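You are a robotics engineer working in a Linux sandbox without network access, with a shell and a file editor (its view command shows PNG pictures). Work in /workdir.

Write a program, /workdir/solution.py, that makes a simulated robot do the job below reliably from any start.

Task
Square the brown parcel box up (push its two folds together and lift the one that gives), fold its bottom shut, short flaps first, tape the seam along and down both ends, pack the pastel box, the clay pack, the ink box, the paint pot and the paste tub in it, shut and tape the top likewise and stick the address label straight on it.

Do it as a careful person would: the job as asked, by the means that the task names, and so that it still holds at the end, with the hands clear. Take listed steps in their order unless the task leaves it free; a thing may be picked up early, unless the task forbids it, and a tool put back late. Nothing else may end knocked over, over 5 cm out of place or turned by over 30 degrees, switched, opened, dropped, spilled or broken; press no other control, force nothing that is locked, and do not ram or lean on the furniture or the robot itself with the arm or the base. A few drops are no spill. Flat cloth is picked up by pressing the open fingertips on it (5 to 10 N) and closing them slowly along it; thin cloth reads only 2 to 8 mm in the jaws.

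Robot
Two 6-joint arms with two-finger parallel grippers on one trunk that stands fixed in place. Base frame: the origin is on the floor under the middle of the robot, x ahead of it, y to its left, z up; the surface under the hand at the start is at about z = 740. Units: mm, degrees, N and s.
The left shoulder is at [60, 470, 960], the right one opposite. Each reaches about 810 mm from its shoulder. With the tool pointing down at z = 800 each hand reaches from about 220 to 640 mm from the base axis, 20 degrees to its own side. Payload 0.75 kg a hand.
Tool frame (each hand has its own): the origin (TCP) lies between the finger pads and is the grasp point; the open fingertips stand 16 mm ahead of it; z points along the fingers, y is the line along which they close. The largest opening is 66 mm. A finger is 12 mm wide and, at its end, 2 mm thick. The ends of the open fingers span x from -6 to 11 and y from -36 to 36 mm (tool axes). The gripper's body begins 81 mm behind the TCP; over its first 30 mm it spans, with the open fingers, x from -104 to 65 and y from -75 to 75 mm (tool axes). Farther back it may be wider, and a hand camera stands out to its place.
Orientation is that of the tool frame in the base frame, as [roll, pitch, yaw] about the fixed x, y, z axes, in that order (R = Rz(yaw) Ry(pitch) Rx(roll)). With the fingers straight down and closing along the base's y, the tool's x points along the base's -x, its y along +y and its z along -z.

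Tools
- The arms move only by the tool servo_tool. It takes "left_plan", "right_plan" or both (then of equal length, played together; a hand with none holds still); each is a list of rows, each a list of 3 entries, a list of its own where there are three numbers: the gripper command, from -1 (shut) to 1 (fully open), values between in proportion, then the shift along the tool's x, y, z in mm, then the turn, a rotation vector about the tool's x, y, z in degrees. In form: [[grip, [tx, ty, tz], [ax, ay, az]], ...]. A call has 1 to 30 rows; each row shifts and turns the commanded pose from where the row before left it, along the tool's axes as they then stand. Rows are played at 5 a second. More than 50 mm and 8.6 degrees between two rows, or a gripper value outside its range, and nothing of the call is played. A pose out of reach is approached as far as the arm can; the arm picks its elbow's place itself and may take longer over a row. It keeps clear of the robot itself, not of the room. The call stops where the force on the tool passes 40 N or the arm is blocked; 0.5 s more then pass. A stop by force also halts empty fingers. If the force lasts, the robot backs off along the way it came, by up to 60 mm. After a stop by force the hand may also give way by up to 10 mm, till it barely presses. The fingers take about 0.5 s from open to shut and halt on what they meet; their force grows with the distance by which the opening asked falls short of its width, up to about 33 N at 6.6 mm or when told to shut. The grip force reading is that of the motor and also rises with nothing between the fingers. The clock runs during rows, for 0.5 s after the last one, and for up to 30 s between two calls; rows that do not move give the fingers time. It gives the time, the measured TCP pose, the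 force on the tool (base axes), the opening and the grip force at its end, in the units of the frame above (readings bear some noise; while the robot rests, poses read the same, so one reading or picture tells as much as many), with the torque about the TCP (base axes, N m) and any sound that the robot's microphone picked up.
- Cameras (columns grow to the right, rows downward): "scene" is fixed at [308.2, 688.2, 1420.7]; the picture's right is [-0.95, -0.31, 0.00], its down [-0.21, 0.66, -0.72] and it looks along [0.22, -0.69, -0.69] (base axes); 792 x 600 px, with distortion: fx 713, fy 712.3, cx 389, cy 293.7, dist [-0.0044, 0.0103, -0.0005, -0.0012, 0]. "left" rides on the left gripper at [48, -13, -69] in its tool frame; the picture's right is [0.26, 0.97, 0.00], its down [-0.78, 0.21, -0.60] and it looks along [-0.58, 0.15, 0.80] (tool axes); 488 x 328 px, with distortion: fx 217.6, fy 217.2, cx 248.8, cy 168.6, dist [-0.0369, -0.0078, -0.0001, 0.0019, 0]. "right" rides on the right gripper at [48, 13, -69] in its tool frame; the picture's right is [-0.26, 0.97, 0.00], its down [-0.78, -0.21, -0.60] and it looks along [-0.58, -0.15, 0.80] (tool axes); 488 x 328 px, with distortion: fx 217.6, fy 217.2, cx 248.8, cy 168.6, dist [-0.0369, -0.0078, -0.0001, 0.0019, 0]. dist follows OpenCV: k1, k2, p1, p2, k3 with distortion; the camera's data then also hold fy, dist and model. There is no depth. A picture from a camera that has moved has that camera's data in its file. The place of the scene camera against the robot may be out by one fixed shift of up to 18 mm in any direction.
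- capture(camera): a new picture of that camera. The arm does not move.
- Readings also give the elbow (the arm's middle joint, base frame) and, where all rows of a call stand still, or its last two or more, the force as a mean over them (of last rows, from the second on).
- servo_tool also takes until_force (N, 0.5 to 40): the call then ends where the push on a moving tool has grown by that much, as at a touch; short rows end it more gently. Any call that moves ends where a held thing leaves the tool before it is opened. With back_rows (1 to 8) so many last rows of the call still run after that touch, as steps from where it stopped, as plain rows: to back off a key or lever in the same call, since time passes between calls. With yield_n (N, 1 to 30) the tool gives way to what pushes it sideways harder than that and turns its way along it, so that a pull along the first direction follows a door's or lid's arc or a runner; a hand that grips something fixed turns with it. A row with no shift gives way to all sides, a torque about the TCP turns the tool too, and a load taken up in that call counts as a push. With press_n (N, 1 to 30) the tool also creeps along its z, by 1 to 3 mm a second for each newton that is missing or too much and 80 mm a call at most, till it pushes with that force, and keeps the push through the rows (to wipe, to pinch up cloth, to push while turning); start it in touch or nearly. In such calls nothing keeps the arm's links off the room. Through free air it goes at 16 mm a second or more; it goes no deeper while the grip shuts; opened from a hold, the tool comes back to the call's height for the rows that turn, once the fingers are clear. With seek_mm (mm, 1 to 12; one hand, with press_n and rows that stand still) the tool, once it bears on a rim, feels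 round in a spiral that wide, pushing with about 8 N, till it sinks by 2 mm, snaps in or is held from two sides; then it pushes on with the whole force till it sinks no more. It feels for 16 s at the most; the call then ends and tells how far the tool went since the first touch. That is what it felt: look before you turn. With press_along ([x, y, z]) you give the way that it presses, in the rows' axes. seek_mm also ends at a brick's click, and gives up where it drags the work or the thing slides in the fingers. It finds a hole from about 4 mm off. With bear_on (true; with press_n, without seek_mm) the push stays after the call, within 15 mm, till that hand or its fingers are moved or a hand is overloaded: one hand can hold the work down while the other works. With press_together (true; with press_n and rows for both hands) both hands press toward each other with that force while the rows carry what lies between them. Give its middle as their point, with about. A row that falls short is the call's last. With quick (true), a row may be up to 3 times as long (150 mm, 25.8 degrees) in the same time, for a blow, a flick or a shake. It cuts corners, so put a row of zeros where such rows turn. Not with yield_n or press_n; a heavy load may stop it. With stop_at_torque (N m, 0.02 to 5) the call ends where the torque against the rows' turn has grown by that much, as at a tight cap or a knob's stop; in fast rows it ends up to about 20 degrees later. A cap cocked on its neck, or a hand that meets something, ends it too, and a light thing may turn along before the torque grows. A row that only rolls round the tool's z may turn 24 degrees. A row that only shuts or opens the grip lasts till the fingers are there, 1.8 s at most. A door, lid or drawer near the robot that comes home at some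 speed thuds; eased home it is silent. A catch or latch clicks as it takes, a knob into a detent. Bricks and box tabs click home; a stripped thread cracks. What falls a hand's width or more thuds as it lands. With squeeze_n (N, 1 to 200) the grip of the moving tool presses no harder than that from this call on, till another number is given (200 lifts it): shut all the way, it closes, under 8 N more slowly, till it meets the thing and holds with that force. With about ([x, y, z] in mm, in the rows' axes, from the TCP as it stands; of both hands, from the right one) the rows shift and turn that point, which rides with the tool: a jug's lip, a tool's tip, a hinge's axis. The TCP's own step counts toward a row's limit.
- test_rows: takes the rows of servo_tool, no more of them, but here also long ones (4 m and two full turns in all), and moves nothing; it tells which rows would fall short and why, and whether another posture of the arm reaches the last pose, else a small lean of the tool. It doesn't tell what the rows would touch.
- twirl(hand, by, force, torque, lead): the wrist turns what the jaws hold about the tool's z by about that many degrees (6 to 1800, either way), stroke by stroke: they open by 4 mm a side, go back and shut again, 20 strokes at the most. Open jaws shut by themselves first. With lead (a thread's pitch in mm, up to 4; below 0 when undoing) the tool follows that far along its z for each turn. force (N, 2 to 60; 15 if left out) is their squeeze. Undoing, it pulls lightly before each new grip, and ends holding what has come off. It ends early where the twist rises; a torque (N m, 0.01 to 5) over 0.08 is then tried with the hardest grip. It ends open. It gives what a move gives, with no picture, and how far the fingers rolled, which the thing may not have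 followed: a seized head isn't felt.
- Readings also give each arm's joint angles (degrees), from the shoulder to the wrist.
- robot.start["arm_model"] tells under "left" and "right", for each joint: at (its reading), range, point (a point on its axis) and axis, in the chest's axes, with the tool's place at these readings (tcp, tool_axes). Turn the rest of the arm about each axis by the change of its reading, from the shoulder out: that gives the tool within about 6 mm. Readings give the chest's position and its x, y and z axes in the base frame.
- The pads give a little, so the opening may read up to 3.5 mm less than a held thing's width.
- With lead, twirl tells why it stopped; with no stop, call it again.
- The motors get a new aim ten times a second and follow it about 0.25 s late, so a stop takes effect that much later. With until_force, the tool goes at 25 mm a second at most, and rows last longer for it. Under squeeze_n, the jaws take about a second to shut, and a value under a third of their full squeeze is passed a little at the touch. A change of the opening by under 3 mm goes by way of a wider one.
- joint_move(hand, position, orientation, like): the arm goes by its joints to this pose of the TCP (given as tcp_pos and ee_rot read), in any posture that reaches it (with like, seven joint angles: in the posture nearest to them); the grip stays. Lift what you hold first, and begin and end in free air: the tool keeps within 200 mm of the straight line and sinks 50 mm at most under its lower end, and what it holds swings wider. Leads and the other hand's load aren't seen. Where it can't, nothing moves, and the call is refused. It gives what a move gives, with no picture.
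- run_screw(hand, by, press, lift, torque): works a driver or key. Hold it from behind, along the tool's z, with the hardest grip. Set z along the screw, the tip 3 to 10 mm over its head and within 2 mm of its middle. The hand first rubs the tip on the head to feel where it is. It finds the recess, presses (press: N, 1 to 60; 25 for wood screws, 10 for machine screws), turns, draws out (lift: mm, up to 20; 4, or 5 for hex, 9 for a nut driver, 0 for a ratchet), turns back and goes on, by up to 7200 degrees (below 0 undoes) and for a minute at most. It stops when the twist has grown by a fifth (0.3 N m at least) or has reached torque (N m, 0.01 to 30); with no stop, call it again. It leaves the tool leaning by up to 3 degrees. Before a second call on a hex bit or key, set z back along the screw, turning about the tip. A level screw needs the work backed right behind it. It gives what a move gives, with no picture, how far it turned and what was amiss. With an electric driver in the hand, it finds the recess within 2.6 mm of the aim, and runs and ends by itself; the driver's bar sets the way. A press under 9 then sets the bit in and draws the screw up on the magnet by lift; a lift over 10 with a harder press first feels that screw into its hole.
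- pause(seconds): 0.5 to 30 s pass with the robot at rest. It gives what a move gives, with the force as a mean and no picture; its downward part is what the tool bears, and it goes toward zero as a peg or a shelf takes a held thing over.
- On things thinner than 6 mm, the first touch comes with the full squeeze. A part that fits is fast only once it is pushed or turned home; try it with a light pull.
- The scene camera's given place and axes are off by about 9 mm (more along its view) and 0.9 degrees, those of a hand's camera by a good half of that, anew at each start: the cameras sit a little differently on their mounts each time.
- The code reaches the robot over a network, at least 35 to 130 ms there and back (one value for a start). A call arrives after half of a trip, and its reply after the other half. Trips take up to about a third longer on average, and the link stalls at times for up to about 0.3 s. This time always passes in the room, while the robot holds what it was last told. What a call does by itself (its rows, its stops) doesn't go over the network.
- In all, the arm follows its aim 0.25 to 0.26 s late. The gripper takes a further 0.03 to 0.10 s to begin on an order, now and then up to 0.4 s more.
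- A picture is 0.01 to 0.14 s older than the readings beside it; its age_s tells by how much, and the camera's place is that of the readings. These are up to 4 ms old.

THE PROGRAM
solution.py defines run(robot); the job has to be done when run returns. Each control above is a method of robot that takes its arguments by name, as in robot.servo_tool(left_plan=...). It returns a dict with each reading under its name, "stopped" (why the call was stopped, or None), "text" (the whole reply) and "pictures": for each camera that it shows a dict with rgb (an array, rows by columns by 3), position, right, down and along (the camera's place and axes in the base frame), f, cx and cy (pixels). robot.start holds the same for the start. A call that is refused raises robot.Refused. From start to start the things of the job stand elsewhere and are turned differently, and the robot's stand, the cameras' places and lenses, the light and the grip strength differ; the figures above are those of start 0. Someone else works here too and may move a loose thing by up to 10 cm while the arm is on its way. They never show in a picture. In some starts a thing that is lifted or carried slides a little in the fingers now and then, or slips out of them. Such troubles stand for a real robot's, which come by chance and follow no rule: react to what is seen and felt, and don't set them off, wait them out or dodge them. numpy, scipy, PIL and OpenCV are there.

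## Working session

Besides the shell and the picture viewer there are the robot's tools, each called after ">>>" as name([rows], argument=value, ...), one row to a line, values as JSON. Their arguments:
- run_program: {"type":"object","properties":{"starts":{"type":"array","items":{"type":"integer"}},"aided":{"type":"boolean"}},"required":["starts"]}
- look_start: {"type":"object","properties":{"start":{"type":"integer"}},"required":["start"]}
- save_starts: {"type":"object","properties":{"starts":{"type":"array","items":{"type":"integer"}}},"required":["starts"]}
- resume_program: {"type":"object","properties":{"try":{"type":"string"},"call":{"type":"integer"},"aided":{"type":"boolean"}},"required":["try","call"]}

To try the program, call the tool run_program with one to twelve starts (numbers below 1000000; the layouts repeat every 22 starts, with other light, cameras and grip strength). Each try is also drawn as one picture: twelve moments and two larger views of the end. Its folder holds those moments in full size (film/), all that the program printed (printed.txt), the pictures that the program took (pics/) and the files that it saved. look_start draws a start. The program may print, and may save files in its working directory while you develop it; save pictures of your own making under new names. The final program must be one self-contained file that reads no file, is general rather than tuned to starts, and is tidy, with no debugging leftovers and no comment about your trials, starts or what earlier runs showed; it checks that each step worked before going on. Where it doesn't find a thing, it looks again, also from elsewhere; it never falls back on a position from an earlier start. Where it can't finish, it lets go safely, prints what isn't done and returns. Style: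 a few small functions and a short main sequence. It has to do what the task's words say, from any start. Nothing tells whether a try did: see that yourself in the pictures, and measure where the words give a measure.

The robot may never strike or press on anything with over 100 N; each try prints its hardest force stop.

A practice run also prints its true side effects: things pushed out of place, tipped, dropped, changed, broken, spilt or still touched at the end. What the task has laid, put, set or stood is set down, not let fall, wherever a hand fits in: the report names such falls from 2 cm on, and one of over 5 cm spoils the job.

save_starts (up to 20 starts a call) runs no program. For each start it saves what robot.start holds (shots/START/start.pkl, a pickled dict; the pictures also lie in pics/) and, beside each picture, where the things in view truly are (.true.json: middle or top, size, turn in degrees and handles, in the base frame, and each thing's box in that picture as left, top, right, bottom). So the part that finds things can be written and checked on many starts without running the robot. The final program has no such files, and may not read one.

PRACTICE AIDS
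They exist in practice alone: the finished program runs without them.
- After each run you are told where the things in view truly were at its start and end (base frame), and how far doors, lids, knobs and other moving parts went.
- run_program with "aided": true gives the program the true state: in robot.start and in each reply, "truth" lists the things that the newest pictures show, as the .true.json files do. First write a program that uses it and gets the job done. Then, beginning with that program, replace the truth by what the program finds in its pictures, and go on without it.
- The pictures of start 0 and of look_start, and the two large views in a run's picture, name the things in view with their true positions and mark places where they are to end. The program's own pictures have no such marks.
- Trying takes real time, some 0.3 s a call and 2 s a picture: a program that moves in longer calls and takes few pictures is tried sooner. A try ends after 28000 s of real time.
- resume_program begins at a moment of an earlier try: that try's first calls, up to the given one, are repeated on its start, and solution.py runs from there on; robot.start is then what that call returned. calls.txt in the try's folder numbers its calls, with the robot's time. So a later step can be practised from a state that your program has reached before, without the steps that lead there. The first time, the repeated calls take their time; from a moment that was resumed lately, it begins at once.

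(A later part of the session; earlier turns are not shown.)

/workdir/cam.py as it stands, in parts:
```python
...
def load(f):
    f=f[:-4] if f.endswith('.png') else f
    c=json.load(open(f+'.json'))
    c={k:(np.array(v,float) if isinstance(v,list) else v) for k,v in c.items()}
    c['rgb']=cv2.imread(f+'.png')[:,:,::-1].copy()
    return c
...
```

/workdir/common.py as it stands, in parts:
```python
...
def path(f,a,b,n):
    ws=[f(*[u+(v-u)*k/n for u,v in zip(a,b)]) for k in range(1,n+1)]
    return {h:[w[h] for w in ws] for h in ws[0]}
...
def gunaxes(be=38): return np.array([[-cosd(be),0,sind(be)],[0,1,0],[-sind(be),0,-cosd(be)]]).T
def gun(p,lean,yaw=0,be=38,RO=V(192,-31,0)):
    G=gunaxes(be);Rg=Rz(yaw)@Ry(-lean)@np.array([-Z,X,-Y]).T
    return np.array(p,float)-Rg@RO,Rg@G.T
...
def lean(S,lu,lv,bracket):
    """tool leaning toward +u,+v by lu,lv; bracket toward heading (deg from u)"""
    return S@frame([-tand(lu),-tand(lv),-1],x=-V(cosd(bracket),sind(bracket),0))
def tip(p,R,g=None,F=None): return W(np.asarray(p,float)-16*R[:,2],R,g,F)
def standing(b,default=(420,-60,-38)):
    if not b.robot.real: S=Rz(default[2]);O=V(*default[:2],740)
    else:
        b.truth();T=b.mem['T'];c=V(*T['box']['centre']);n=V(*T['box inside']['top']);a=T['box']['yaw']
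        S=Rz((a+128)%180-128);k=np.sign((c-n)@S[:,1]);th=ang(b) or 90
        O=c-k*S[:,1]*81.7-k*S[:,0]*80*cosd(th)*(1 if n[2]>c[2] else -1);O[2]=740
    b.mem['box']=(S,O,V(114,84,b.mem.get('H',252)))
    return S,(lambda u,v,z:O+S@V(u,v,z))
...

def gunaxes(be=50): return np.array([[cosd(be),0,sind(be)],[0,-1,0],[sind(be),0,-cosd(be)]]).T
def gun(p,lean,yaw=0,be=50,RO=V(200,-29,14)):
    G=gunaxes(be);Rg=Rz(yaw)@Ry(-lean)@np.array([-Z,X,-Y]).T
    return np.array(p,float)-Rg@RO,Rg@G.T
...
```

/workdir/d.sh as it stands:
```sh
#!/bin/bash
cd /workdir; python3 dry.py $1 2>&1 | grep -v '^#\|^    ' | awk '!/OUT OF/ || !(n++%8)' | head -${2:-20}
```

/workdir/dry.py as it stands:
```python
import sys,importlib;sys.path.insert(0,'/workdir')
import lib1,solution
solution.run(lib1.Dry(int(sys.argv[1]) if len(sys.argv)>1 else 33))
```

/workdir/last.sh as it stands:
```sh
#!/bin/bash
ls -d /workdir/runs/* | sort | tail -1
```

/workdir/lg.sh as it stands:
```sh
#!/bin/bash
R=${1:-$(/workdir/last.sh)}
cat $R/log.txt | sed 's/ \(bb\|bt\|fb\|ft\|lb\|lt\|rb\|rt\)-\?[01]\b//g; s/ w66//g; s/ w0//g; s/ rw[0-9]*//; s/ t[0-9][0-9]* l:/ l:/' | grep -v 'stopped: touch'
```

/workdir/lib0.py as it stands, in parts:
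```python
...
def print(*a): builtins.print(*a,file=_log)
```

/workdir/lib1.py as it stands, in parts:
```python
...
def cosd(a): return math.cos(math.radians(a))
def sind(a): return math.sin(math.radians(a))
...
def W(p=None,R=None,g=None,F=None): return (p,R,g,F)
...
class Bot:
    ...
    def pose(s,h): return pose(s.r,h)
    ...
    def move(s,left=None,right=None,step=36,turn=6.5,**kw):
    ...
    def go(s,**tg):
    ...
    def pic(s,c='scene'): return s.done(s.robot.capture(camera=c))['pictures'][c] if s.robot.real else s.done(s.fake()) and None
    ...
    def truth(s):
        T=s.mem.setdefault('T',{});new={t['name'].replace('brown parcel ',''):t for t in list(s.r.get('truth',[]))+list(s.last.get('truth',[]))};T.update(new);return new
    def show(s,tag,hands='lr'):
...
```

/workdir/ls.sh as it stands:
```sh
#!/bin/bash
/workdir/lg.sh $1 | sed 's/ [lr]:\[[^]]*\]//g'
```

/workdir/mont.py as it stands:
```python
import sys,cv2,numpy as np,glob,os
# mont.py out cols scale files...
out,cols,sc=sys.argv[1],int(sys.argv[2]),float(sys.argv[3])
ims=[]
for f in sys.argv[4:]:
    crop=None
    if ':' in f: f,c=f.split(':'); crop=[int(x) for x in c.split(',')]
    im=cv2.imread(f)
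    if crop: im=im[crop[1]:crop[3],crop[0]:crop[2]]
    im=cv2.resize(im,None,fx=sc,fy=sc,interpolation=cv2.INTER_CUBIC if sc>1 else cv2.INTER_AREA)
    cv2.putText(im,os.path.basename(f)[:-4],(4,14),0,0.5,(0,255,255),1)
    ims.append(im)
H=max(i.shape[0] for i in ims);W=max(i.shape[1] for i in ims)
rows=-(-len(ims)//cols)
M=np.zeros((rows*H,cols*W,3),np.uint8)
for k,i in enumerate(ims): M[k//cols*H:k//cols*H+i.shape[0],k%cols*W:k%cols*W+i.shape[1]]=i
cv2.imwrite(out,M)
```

>>> resume_program(try="055_start33", call=179, aided=true)

```text
start 33: the program ran to its end; ended at 365 s after 29 calls; force stops 1, the hardest at 40 N; side effects: pc gun is still touched; picture: runs/058_start33/film.png
truly, at the start (base frame, mm): brown parcel box middle [465.0, -25.0, 742.0], turned -90.0 degrees; pastel box middle [524.0, 411.0, 757.0], turned 19.0 degrees; brown parcel box inside top [425.0, -25.0, 823.0], turned -90.0 degrees; clay pack middle [508.0, 320.0, 760.0], turned 19.0 degrees; ink box middle [529.0, 243.0, 773.0], turned 19.0 degrees; paint pot middle [607.0, 355.0, 769.0], turned 109.0 degrees; paste tub middle [619.0, 274.0, 764.0], turned 109.0 degrees; address label middle [679.0, -180.0, 815.0], turned -90.0 degrees; goods tray middle [550.0, 335.0, 745.0], turned 19.0 degrees; brown parcel box front bottom flap middle [379.0, -25.0, 742.0], turned to 0.0 degrees (shut 90.0, open 0.0); brown parcel box left bottom flap middle [383.0, 5.0, 748.0], turned to 0.0 degrees (shut 90.0, open 0.0); brown parcel box back bottom flap middle [379.0, -185.0, 751.0], turned to 0.0 degrees (shut 90.0, open 0.0); brown parcel box right bottom flap middle [383.0, -215.0, 745.0], turned to -0.0 degrees (shut 90.0, open 0.0); brown parcel box left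 wall middle [465.0, 5.0, 748.0], turned to 2.0 degrees (shut 90.0, open 0.0); brown parcel box back wall middle [465.0, -185.0, 751.0], turned to 178.0 degrees (shut 90.0, open 0.0); brown parcel box right wall middle [465.0, -215.0, 745.0], turned to 2.0 degrees (shut 90.0, open 0.0)
truly, at the end (base frame, mm): brown parcel box middle [466.0, 5.0, 866.0], turned 143.0 degrees; pastel box middle [524.0, 411.0, 757.0], turned 19.0 degrees; brown parcel box inside top [417.0, -61.0, 906.0], turned 143.0 degrees; clay pack middle [508.0, 320.0, 760.0], turned 19.0 degrees; ink box middle [529.0, 243.0, 773.0], turned 19.0 degrees; paint pot middle [607.0, 355.0, 769.0], turned 109.0 degrees; paste tub middle [619.0, 274.0, 764.0], turned 109.0 degrees; address label middle [679.0, -180.0, 815.0], turned -90.0 degrees; red tape gun middle [456.0, -85.0, 1116.0], turned -165.0 degrees; brown parcel box right wall middle [330.0, 4.0, 866.0], turned to 92.3 degrees (shut 90.0, open 0.0); brown parcel box right bottom flap middle [364.0, -19.0, 908.0], turned to 89.9 degrees (shut 90.0, open 0.0); brown parcel box right top flap middle [331.0, 4.0, 784.0], turned to 0.1 degrees (shut 90.0, open 0.0); brown parcel box front bottom flap middle [442.0, -28.0, 912.0], turned to 90.2 degrees (shut 90.0, open 0.0); brown parcel box back bottom flap middle [398.0, -98.0, 912.0], turned to 90.2 degrees (shut 90.0, open 0.0); brown parcel box left bottom flap middle [476.0, -107.0, 908.0], turned to 89.9 degrees (shut 90.0, open 0.0); brown parcel box back wall middle [373.0, -130.0, 866.0], turned to 87.7 degrees (shut 90.0, open 0.0)
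truly, parts that move: brown parcel box front bottom flap turns from 90 (shut) to 0 (open) degrees: 0 at the start, 0 to 90.3 on the way, 90.2 at the end; brown parcel box left bottom flap turns from 90 (shut) to 0 (open) degrees: 0 at the start, 0 to 90 on the way, 89.9 at the end; brown parcel box back bottom flap turns from 90 (shut) to 0 (open) degrees: 0 at the start, 0 to 90.3 on the way, 90.2 at the end; brown parcel box right bottom flap turns from 90 (shut) to 0 (open) degrees: -0 at the start, -0 to 90 on the way, 89.9 at the end; brown parcel box left wall turns from 90 (shut) to 0 (open) degrees: 2 at the start, 2 to 92.3 on the way, 92.3 at the end; brown parcel box back wall turns from 90 (shut) to 0 (open) degrees: 178 at the start, 87.7 to 178 on the way, 87.7 at the end; brown parcel box right wall turns from 90 (shut) to 0 (open) degrees: 2 at the start, 2 to 92.3 on the way, 92.3 at the end; brown parcel box back top flap turns from 90 (shut) to 0 (open) degrees: 0.8 at the start, 0.4 to 2.6 on the way, 2.6 at the end
```

```bash
cd /workdir; ./ls.sh; R=$(./last.sh); rm v/a.png; python3 mont.py v/a.png 4 0.7 $(for f in $(ls $R/pics/*.png | tail -8); do case $f in *scene*) echo $f:100,130,588,458;; *) echo $f;; esac; done)
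```

```text
#181 above e[1 -1 9] F[2 2 13] w49 e[0 -5 5] F[0 1 -1] w22 | box[465 7 866] y142 t90 bb89 fb90 lb90 lw90 rb90
    roller read [151.7   2.7 195. ] gun in tool [56.1 17.3 13.8] tilt 88 T [0.01, 0.08, 0.05]
  #184 heard: rip
#184 press e[1 -1 9] F[-1 -1 16] w49 e[-3 2 7] F[12 -1 -4] w23 | box[465 7 866] y142 t90 bb89 fb90 lb90 lw90 rb90
    roller read [110.1   9.3 131.2] gun in tool [55.1 22.9 15.4] tilt 89 T [-0.88, -1.01, 0.0]
  #185 heard: rip, rip
#185 over e[1 -1 9] F[0 -1 18] w49 e[0 -2 4] F[10 4 -1] w22 | box[465 7 866] y142 t90 bb89 fb90 lb90 lw90 rb90
    roller read [100.5   4.1 194.8] gun in tool [57.9 19.7 15.8] tilt 87 T [0.06, 0.14, 0.09]
#187 top e[1 -1 9] F[0 -1 17] w49 e[0 -9 1] F[6 3 6] w22 | box[465 7 866] y142 t90 bb90 fb90 lb90 lw90 rb90
    roller read [ 48.3  -6.6 184.6] gun in tool [58.3 18.5 16.3] tilt 86 T [0.09, 0.32, 0.02]
#190 left on e[4 5 13] F[-4 4 24] w34 e[-1 -9 1] F[3 1 1] w22 | box[464 6 866] y142 t90 bb90 bt2 fb90 lb90 lw90 rb90
    roller read [ 48.   -7.1 184.7] gun in tool [57.6 18.8 16.5] tilt 86 T [0.21, 0.07, 0.0]
  #191 heard: snap
#191 mid e[4 5 12] F[-4 4 25] w33 e[-4 -4 1] F[-1 -6 0] w22 | box[464 5 866] y142 t90 bb90 bt2 fb90 lb90 lw90 rb90
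    roller read [-75.1  -4.4 184.7] gun in tool [57.6 21.6 16.4] tilt 86 T [-0.04, -0.05, 0.09]
#193 end e[3 3 13] F[-3 4 24] w33 e[-4 -2 -1] F[0 -1 0] w23 | box[464 5 866] y142 t90 bb90 bt3 fb90 lb90 lw90 rb90
    roller read [-109.2   -3.7  176.6] gun in tool [55.3 25.2 17.4] tilt 87 T [-0.29, -0.22, 0.0]
#194 round e[3 3 13] F[-4 3 24] w33 e[1 0 9] F[2 -10 -5] w22 | box[464 5 866] y142 t90 bb90 fb90 lb90 lw90 rb90
    roller read [-127.6    7.1  160.4] gun in tool [57.7 21.9 16.4] tilt 91 T [0.28, 0.31, 0.12]
  #195 heard: rip
#195 wall e[3 3 13] F[2 -1 25] w33 e[5 -3 18] F[-5 16 -4] w23 | box[464 4 866] y142 t90 bb90 fb90 lb90 lw90 rb90
    roller read [-113.2    8.8  173.9] gun in tool [58.  17.6 20.6] tilt 93 T [0.62, 0.75, -0.1]
  #196 heard: rip
#198 down e[3 3 13] F[3 -1 26] w33 e[10 -5 20] F[-3 3 -3] w23 | box[464 4 866] y142 t90 bb90 fb90 lb90 lw90 rb90
    roller read [-107.8   10.2  137.1] gun in tool [55.9 15.5 23.3] tilt 93 T [0.49, 0.68, -0.25]
#199 52 e[3 3 13] F[3 -1 24] w33 e[10 -5 15] F[-4 13 -4] w23 | box[464 4 866] y142 t90 bb90 fb90 lb90 lw90 rb90
    roller read [-107.1   10.2  131.2] gun in tool [56.1 16.  24. ] tilt 92 T [0.38, 0.26, -0.14]
  #200 heard: snap
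#200 46 e[3 3 13] F[3 -1 24] w32 e[8 -5 14] F[-3 13 -4] w23 | box[464 4 866] y142 t90 bb90 fb90 lb90 lw90 rb90
    roller read [-108.     9.8  129.2] gun in tool [56.1 15.9 23.8] tilt 90 T [0.44, 0.43, -0.16]
#201 off e[3 3 13] F[-2 3 24] w33 e[-1 -2 12] F[0 -10 -5] w23 | box[464 4 866] y142 t90 bb90 fb90 lb90 lw90 rb90
    roller read [-136.9    7.   118. ] gun in tool [57.9 17.7 21.4] tilt 90 T [0.3, 0.07, 0.12]
  stopped: stopped in row 4 (right hand): the force on the tool passed its limit at 40 N (the readings are from after the
#206 free e[1 -5 47] F[1 -1 -3] w34 e[3 0 20] F[-5 -5 -8] w22 | box[466 5 866] y143 t90 bb90 fb90 lb90 lw92 rb90
    roller read [  3.5  10.3 234.6] gun in tool [58.8 18.1 16.5] tilt 88 T [0.18, -0.1, -0.04]
  WARN #207 box left [ 30  26  22  19  15  12   9   7   5   6  10  12  15  18  20  25  31  38  46  54  62  70  79  88  98 109]
```

View /workdir/v/a.png

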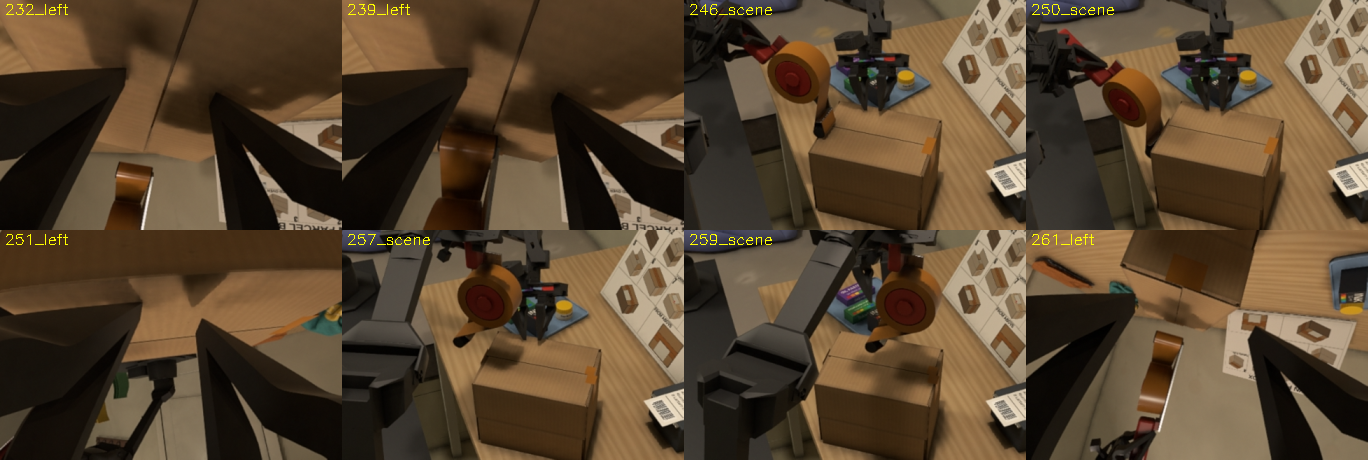

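```bash
cd /workdir; sed -i 's/def gunaxes(be=50)/def gunaxes(be=47)/; s/def gun(p,lean,yaw=0,be=50,RO=V(200,-29,14))/def gun(p,lean,yaw=0,be=47,RO=V(198,-29,10))/' common.py; cat > solution.py <<'E'
import sys,time; sys.path.insert(0,'/workdir')
from common import *
@safe
def run(robot):
    b=Bot(robot,('055_start33',179));b.mem['H']=176
    S,P=standing(b,(415,-58,-38));u_=S[:,0];v_=S[:,1];psi=math.degrees(math.atan2(u_[1],u_[0]))
    G=gunaxes();A=b.A['right'];A.at=G@V(198,-29,10);A.load=(2.2,G@V(90,10,0))
    def tg(tag):
        b.show(tag,'r');t=b.truth().get('red tape gun');O=P(0,0,0);p,R=b.pose('right')
        if t: print('    roller read',(p+R@A.at-O)@S,'tilt',t['tilt'],'T',b.r['right_wrist_torque'])
    g=lambda u,z,l,F=None,v=8:W(*gun(P(u,v,z),l,psi),None,F)
    b.move(right=g(150,190,-5));b.move(right=g(150,120,-10))
    b.move(right=g(126,120,-10),step=6)
    b.move(right=g(125,120,-10,-4.5*u_),left=W(F=-12*Z+2*u_))
    b.move(right=[g(125,160,-10),g(124,185,-10,-1*u_),g(120,190,-10,0*Z),g(103,190,-10)],step=5);tg('over');b.move(right=[g(103,176,-10),g(103,176,-10,-12*Z),g(70,176,-5)],step=5);tg('12')
    b.move(right=[g(70,176,-5,-9*Z),g(40,176,0)],step=5);b.pic('left');tg('9')
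    RL=lean(S,-10,40,-100)
    b.move(left=W(P(-60,0,230),F=0*Z))
    b.move(left=tip(P(-30,50,215),RL,0));b.move(left=tip(P(-30,48,168),RL,F=-10*Z),step=10)
    b.move(right=[g(40,176,0,-12*Z),g(-30,176,0)],step=6);tg('mid');b.move(right=g(-98,176,0),step=6);b.pic();tg('end')
    b.move(right=[g(-98,176,0,0*Z),g(-104,186,0),g(-112,184,50)],step=5,turn=4);tg('turned')
    b.move(right=[g(-130,172,52,v=0),g(-130,145,56,v=0)],step=5);tg('round')
    b.move(right=g(-125,145,56,4.5*u_,0),left=W(F=-10*Z-2*u_));tg('wall')
    b.move(right=g(-125,110,56,v=0),step=4);tg('down')
    for l in (50,44,38,32):
        r=b.move(right=g(-125,109,l,3*u_,0),turn=3)
        if 'snap' in r['text']: break
    tg(l)
    b.move(right=g(-140,105,l,0*Z),left=W(F=-10*Z),step=6);b.move(right=g(-150,110,10),left=[W(F=0*Z),W(P(-30,110,230))]);b.move(right=g(-150,200,0,v=-40),left=W(V(330,280,1000)));b.pic()
    b.move(right=g(0,215,0,v=-150));b.pic();tg('free')
    b.go(left=W(P(-230,20,220),lean(S,-45,0,0),1));b.pic('left')
E
./d.sh 33
```

```text
(no output)
```

>>> resume_program(try="055_start33", call=179, aided=true)

```text
start 33: the program ran to its end; ended at 371 s after 29 calls; force stops 0; side effects: pc gun is still touched; picture: runs/059_start33/film.png
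truly, at the start (base frame, mm): brown parcel box middle [465.0, -25.0, 742.0], turned -90.0 degrees; pastel box middle [524.0, 411.0, 757.0], turned 19.0 degrees; brown parcel box inside top [425.0, -25.0, 823.0], turned -90.0 degrees; clay pack middle [508.0, 320.0, 760.0], turned 19.0 degrees; ink box middle [529.0, 243.0, 773.0], turned 19.0 degrees; paint pot middle [607.0, 355.0, 769.0], turned 109.0 degrees; paste tub middle [619.0, 274.0, 764.0], turned 109.0 degrees; address label middle [679.0, -180.0, 815.0], turned -90.0 degrees; goods tray middle [550.0, 335.0, 745.0], turned 19.0 degrees; brown parcel box front bottom flap middle [379.0, -25.0, 742.0], turned to 0.0 degrees (shut 90.0, open 0.0); brown parcel box left bottom flap middle [383.0, 5.0, 748.0], turned to 0.0 degrees (shut 90.0, open 0.0); brown parcel box back bottom flap middle [379.0, -185.0, 751.0], turned to 0.0 degrees (shut 90.0, open 0.0); brown parcel box right bottom flap middle [383.0, -215.0, 745.0], turned to -0.0 degrees (shut 90.0, open 0.0); brown parcel box left wall middle [465.0, 5.0, 748.0], turned to 2.0 degrees (shut 90.0, open 0.0); brown parcel box back wall middle [465.0, -185.0, 751.0], turned to 178.0 degrees (shut 90.0, open 0.0); brown parcel box right wall middle [465.0, -215.0, 745.0], turned to 2.0 degrees (shut 90.0, open 0.0)
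truly, at the end (base frame, mm): brown parcel box middle [478.0, -8.0, 866.0], turned 142.0 degrees; pastel box middle [524.0, 411.0, 757.0], turned 19.0 degrees; brown parcel box inside top [428.0, -73.0, 906.0], turned 142.0 degrees; clay pack middle [508.0, 320.0, 760.0], turned 19.0 degrees; ink box middle [529.0, 243.0, 773.0], turned 19.0 degrees; paint pot middle [607.0, 355.0, 769.0], turned 109.0 degrees; paste tub middle [619.0, 274.0, 764.0], turned 109.0 degrees; address label middle [679.0, -180.0, 815.0], turned -90.0 degrees; red tape gun middle [359.0, -212.0, 1095.0], turned 133.0 degrees; brown parcel box right wall middle [339.0, -4.0, 866.0], turned to 89.8 degrees (shut 90.0, open 0.0); brown parcel box right bottom flap middle [371.0, -29.0, 908.0], turned to 90.0 degrees (shut 90.0, open 0.0); brown parcel box right top flap middle [339.0, -4.0, 784.0], turned to 0.1 degrees (shut 90.0, open 0.0); brown parcel box front bottom flap middle [453.0, -40.0, 912.0], turned to 90.3 degrees (shut 90.0, open 0.0); brown parcel box back bottom flap middle [402.0, -105.0, 912.0], turned to 90.1 degrees (shut 90.0, open 0.0); brown parcel box left bottom flap middle [484.0, -116.0, 908.0], turned to 90.0 degrees (shut 90.0, open 0.0); brown parcel box back wall middle [378.0, -137.0, 866.0], turned to 90.2 degrees (shut 90.0, open 0.0)
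truly, parts that move: brown parcel box front bottom flap turns from 90 (shut) to 0 (open) degrees: 0 at the start, 0 to 90.3 on the way, 90.3 at the end; brown parcel box left bottom flap turns from 90 (shut) to 0 (open) degrees: 0 at the start, 0 to 90 on the way, 90 at the end; brown parcel box back bottom flap turns from 90 (shut) to 0 (open) degrees: 0 at the start, 0 to 90.3 on the way, 90.1 at the end; brown parcel box right bottom flap turns from 90 (shut) to 0 (open) degrees: -0 at the start, -0 to 90 on the way, 90 at the end; brown parcel box left wall turns from 90 (shut) to 0 (open) degrees: 2 at the start, 2 to 89.9 on the way, 89.8 at the end; brown parcel box back wall turns from 90 (shut) to 0 (open) degrees: 178 at the start, 90.1 to 178 on the way, 90.2 at the end; brown parcel box right wall turns from 90 (shut) to 0 (open) degrees: 2 at the start, 2 to 89.9 on the way, 89.8 at the end; brown parcel box back top flap turns from 90 (shut) to 0 (open) degrees: 0.8 at the start, 0.7 to 4.2 on the way, 4.2 at the end
```

```bash
cd /workdir; ./ls.sh | sed 's/| box.*t90//'; R=$(./last.sh); rm v/a.png; python3 mont.py v/a.png 5 0.65 $(for f in $(ls $R/pics/*.png | tail -5); do case $f in *scene*) echo $f:100,130,588,458;; *) echo $f;; esac; done)
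```

```text
  #184 heard: rip, rip
#184 over t314 e[0 -2 3] F[10 5 0] w22  bb89 fb90 lb90 lw90 rb90
    roller read [100.3   9.3 194.4] tilt 90 T [0.04, 0.1, 0.11]
  #185 heard: rip, rip
#185 12 t319 e[5 -21 7] F[5 1 12] w23  bb90 fb90 lb90 lw90 rb90
    roller read [ 96.9  -8.3 180.5] tilt 89 T [0.33, 0.63, 0.04]
  #186 heard: rip
#187 9 t322 e[1 -13 6] F[4 1 9] w23  bb90 fb90 lb90 lw90 rb90
    roller read [ 51.1  -0.8 181.9] tilt 89 T [0.26, 0.33, 0.01]
  #191 heard: rip, rip
#191 mid t333 e[3 -17 6] F[4 2 12] w23  bb90 bt4 fb90 lb90 lw90 rb90
    roller read [-12.3  -3.5 181.9] tilt 89 T [0.15, 0.45, 0.03]
  #192 heard: rip, rip
#193 end t336 e[7 -12 6] F[0 -4 11] w23  bb90 bt4 fb90 lb90 lw90 rb90
    roller read [-82.4   2.2 181.1] tilt 88 T [0.47, 0.29, -0.01]
#195 turned t347 e[1 -4 12] F[0 -9 -6] w22  bb90 fb90 lb90 lw90 rb90
    roller read [-107.7   11.   197. ] tilt 93 T [0.27, 0.3, 0.15]
#196 round t350 e[2 -2 13] F[0 0 -2] w22  bb90 fb90 lb90 lw90 rb90
    roller read [-126.4    4.3  158.4] tilt 93 T [0.22, 0.32, 0.09]
  #197 heard: rip
#197 wall t352 e[3 -3 17] F[-5 15 -4] w23  bb90 fb90 lb90 lw90 rb90
    roller read [-114.8    6.2  168.2] tilt 95 T [0.67, 0.82, 0.07]
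  #198 heard: rip, rip
#198 down t354 e[5 -3 21] F[-4 4 -2] w23  bb90 fb90 lb90 lw90 rb90
    roller read [-113.2    7.9  137.7] tilt 95 T [0.49, 0.8, -0.11]
  #200 heard: snap
#200 44 t356 e[5 -3 14] F[-3 11 -4] w23  bb90 fb90 lb90 lw90 rb90
    roller read [-111.5    7.2  129.1] tilt 94 T [0.45, 0.41, -0.03]
#206 free t365 e[3 -6 5] F[4 3 -3] w22  bb90 fb90 lb90 lw90 rb90
    roller read [   4.4 -149.   219.6] tilt 90 T [0.15, -0.08, -0.04]
```

View /workdir/v/a.png

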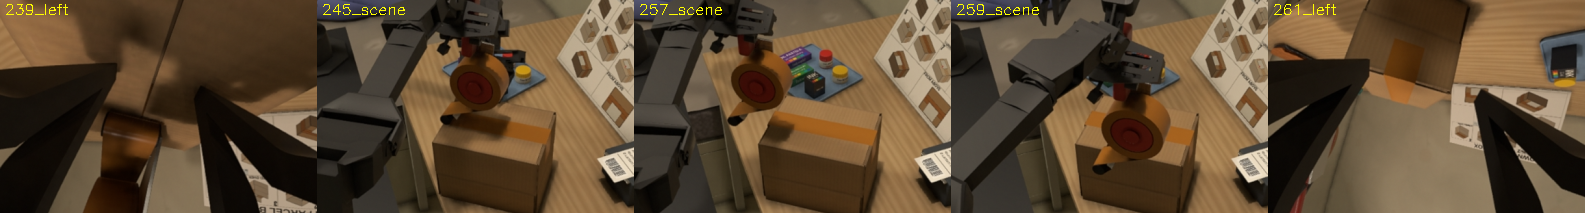

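```bash
cd /workdir; cat > t.py <<'E'
import pickle,numpy as np,cv2
L=pickle.load(open('layouts.pkl','rb'))
im=np.full((620,1000,3),255,np.uint8)
def px(p): return (int(520-p[1]),int(820-p[0]))
def rect(c,yaw,a,b,col,off=0):
    u=np.array([np.cos(np.radians(yaw)),np.sin(np.radians(yaw))]);v=np.array([-u[1],u[0]]);c=np.array(c[:2])+off*v
    cv2.polylines(im,[np.array([px(c+i*a/2*u+j*b/2*v) for i,j in((1,1),(1,-1),(-1,-1),(-1,1))])],True,col,1)
for x in range(200,850,100): cv2.line(im,px((x,520)),px((x,-480)),(220,220,220));cv2.putText(im,str(x),px((x,520)),0,.4,(0,0,0))
for y in range(-400,600,100): cv2.line(im,px((820,y)),px((200,y)),(220,220,220));cv2.putText(im,str(y),px((205,y)),0,.4,(0,0,0))
for n,T in L.items():
    t=T.get('address label')
    if t: rect(t['centre'],t['yaw'],*t['size'][:2],(0,0,255))
    t=T.get('goods tray')
    if t: rect(t['centre'],t['yaw'],*t['size'][:2],(255,150,0))
    for k in('pastel box','clay pack','ink box','paint pot','paste tub'):
        t=T.get(k)
        if t: cv2.circle(im,px(t['centre']),3,{'pastel box':(200,0,150),'clay pack':(0,150,0),'ink box':(0,0,0),'paint pot':(0,0,255),'paste tub':(0,200,200)}[k],-1)
    t=T.get('red tape gun')
    if t: rect(t['centre'],t['yaw'],*t['size'][:2],(0,120,255));print(n,t['centre'],t['yaw'])
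rect((415,-58),-38,227,167,(0,90,160))
print(L[0]['address label'],L[0]['goods tray']['size'],[L[n]['goods tray']['yaw'] for n in L if 'goods tray' in L[n]])
cv2.imwrite('v/a.png',im)
E
python3 t.py
```

```text
{'name': 'address label', 'centre': [677.0, -245.0, 815.0], 'size': [76.0, 114.0, 0.0], 'yaw': -107.0, 'tilt': 0, 'foot_top_z': [814.0, 816.0]} [210.0, 240.0, 11.0] [-66.0, 94.0, -43.0, 79.0, -46.0, 63.0, -121.0, 42.0, -116.0, -106.0, 19.0, 9.0, 123.0, 114.0, 154.0, 172.0, -80.0, -120.0, 121.0, 18.0, 53.0]
```

View /workdir/v/a.png

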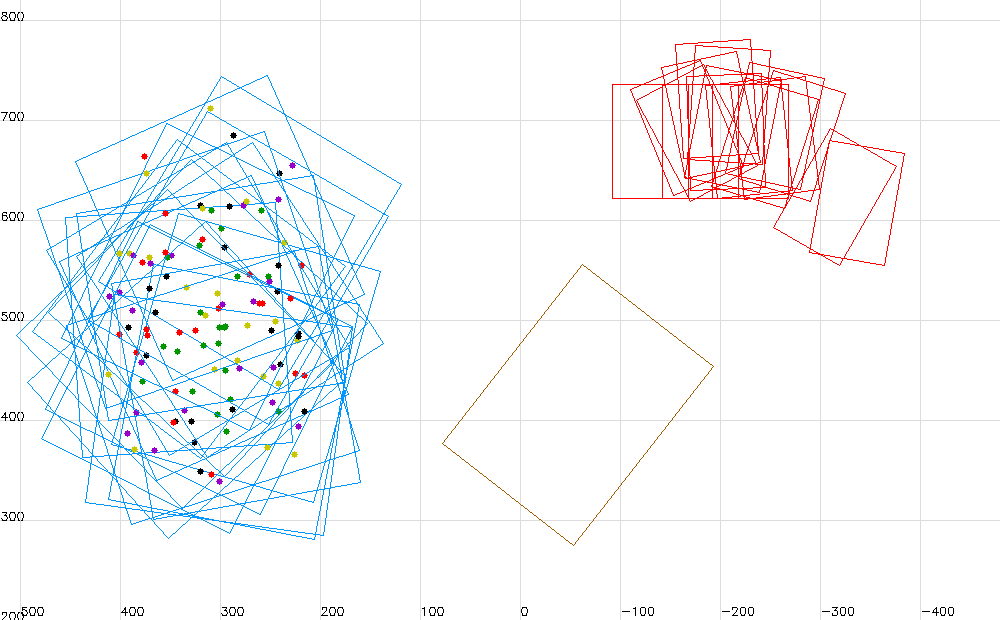

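```bash
cd /workdir; cat > t.py <<'E'
from common import *
import builtins,itertools
pr=builtins.print
def hull(w):
    P=[]
    def box(x,y,z,n=4): P.extend(itertools.product(np.linspace(*x,n),np.linspace(*y,n),np.linspace(*z,n)))
    for t in np.linspace(0,1,5):
        for k in(-1,1): P.extend((x,k*(w/2+4+2+19*t),16-58*t) for x in(-6-16*t,6+24*t))
    box((-20,20),(-76,76),(-98,-72));box((37,59),(-24,-2),(-80,-58),2);box((20,65),(-24,10),(-111,-80),2);box((-104,-35),(-22,22),(-135,-100))
    P.extend((32*cosd(a),32*sind(a),z) for a in range(0,360,30) for z in range(-220,-99,12))
    return np.array(P,float)
def clear(P,top=172):
    d=np.minimum(110-abs(P[...,0]),80-abs(P[...,1]))
    return np.where(P[...,2]>top,np.hypot(P[...,2]-top,np.maximum(d,0)),d).min(-1)
U=np.arange(0,91,10);Vv=np.arange(0,61,10)
for name,z,w in(('pastel',40,52),('clay/tub',50,44),('pot',61,40),('ink',70,42)):
    H=hull(w);best=np.full((len(Vv),len(U)),-99.);arg={}
    for p in(0,10,20,30,40):
        for a in range(0,360,10):
            R=Rz(a+180)@Ry(-p)@DOWN   # camera side heading a
            Q=H@R.T+V(0,0,z)
            for i,v in enumerate(Vv):
                c=clear(Q[None]+np.c_[U,0*U+v,0*U][:,None])
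                for j in np.where(c>best[i])[0]: best[i,j]=c[j];arg[i,j]=(p,a)
    pr(name,(R@X).round(1),(R@Z).round(1))
    for i,v in enumerate(Vv): pr(f'v{v:2d}',' '.join(f'{best[i,j]:3.0f}/{arg[i,j][0]}/{arg[i,j][1]:<3d}' for j in range(len(U))))
E
python3 t.py
```

```text
pastel [ 0.8 -0.1 -0.6] [-0.6  0.1 -0.8]
v 0   4/0/150   4/0/30    4/0/30    4/0/30    4/0/30    4/30/180   4/30/180   4/30/180   4/30/180   4/40/180
v10   1/20/310   1/20/310   1/10/210   1/20/200   1/20/200   1/40/190   1/40/190   1/40/190   1/40/190  -0/40/190
v20   2/20/320   2/20/320   2/20/220   2/20/220   2/20/220   1/30/210   1/30/210   1/30/210   1/30/210  -5/40/200
v30   8/30/310   8/30/230   8/30/230   8/30/230   8/30/230   8/30/230   4/30/230   4/30/220  -0/40/210  -8/30/210
v40   7/30/240   7/30/240   7/30/240   7/30/240   7/30/240   5/30/230   4/30/230   2/40/220  -2/40/220 -10/40/210
v50   7/30/270   7/30/270   7/30/270   6/30/260   4/30/250   2/30/240  -0/40/240  -2/40/230  -8/40/230 -12/40/220
v60  -0/30/270  -0/30/270  -0/30/270  -0/30/270  -4/30/260  -5/40/250  -8/30/240 -10/40/240 -12/40/230 -18/40/230
clay/tub [ 0.8 -0.1 -0.6] [-0.6  0.1 -0.8]
v 0   4/0/150   4/0/30    4/0/30    4/0/30    4/0/30    4/20/180   4/20/180   4/30/180   4/30/180   4/30/180
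v10   1/20/310   1/20/310   1/10/210   1/20/200   1/20/200   1/20/200   1/20/200   1/40/190   1/40/190   0/40/190
v20   8/20/230   8/20/230   8/20/230   8/20/230   8/20/230   6/20/230   4/20/220   1/30/210   1/30/210  -4/40/200
v30   9/30/310   9/30/230   9/30/230   9/30/230   9/30/230   9/30/230   4/30/230   4/30/220   1/40/220  -6/30/210
v40  12/30/290  11/30/240  11/30/240  11/30/240  11/30/240   5/30/230   4/30/230   2/40/230   1/40/220  -9/40/220
v50  11/30/270  11/30/270  11/30/270   8/30/260   5/30/250   4/30/240   1/40/230   1/40/230  -8/40/230  -9/40/220
v60   5/30/270   5/30/270   5/30/270   4/30/270  -1/40/260  -4/40/250  -6/30/240  -9/40/230  -9/40/230 -18/40/230
pot [ 0.8 -0.1 -0.6] [-0.6  0.1 -0.8]
v 0   4/0/150   4/0/30    4/0/30    4/0/30    4/0/30    4/20/180   4/20/180   4/20/180   4/20/180   4/30/180
v10   6/10/220   6/10/220   6/10/220   6/10/220   6/10/220   2/10/220   1/10/210   1/20/200   1/20/200   1/40/190
v20  11/20/310   9/20/230   9/20/230   9/20/230   9/20/230   6/20/230   6/20/220   1/30/210   1/30/210  -3/40/200
v30  11/20/290  11/20/240  11/20/240  11/20/240   9/30/230   9/30/230   4/30/230   4/30/220   1/40/220  -6/40/210
v40  12/30/290  11/30/240  11/30/240  11/30/240  11/30/240   9/40/230   9/40/230   2/40/230   2/40/220  -8/40/220
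v50  17/30/270  17/30/270  14/30/270   9/30/250   6/30/240   4/40/240   2/40/230   2/40/230  -8/40/230  -8/40/220
v60   7/30/270   7/30/270   7/30/270   4/30/270   1/40/260  -3/40/250  -6/40/240  -8/40/230  -8/40/230 -18/40/230
ink [ 0.8 -0.1 -0.6] [-0.6  0.1 -0.8]
v 0   4/0/150   4/0/30    4/0/30    4/0/30    4/0/30    4/10/180   4/10/180   4/10/180   4/10/180   4/20/180
v10  13/10/310  13/10/310  11/10/230  11/10/230   7/10/230   6/10/220   1/10/210   1/20/200   1/20/200   1/40/190
v20  11/20/310  11/10/240  11/10/240  11/10/240   9/20/230   6/20/230   6/20/220   1/30/210   1/30/210  -3/40/200
v30  17/20/300  12/20/240  12/20/240  12/20/240   9/30/230   9/30/230   4/30/230   4/30/220   1/40/220  -6/40/210
v40  20/20/270  20/20/270  18/20/250  11/30/240  11/30/240  11/40/230  11/40/230   2/40/230   1/40/220  -9/40/220
v50  17/30/270  17/30/270  14/20/270   8/30/260   7/40/250   4/40/240   1/40/230   1/40/230  -8/40/230  -9/40/220
v60   9/20/270   9/20/270   9/20/270   4/20/260   1/40/260  -3/40/250  -6/40/240  -9/40/230  -9/40/230 -18/40/230
```

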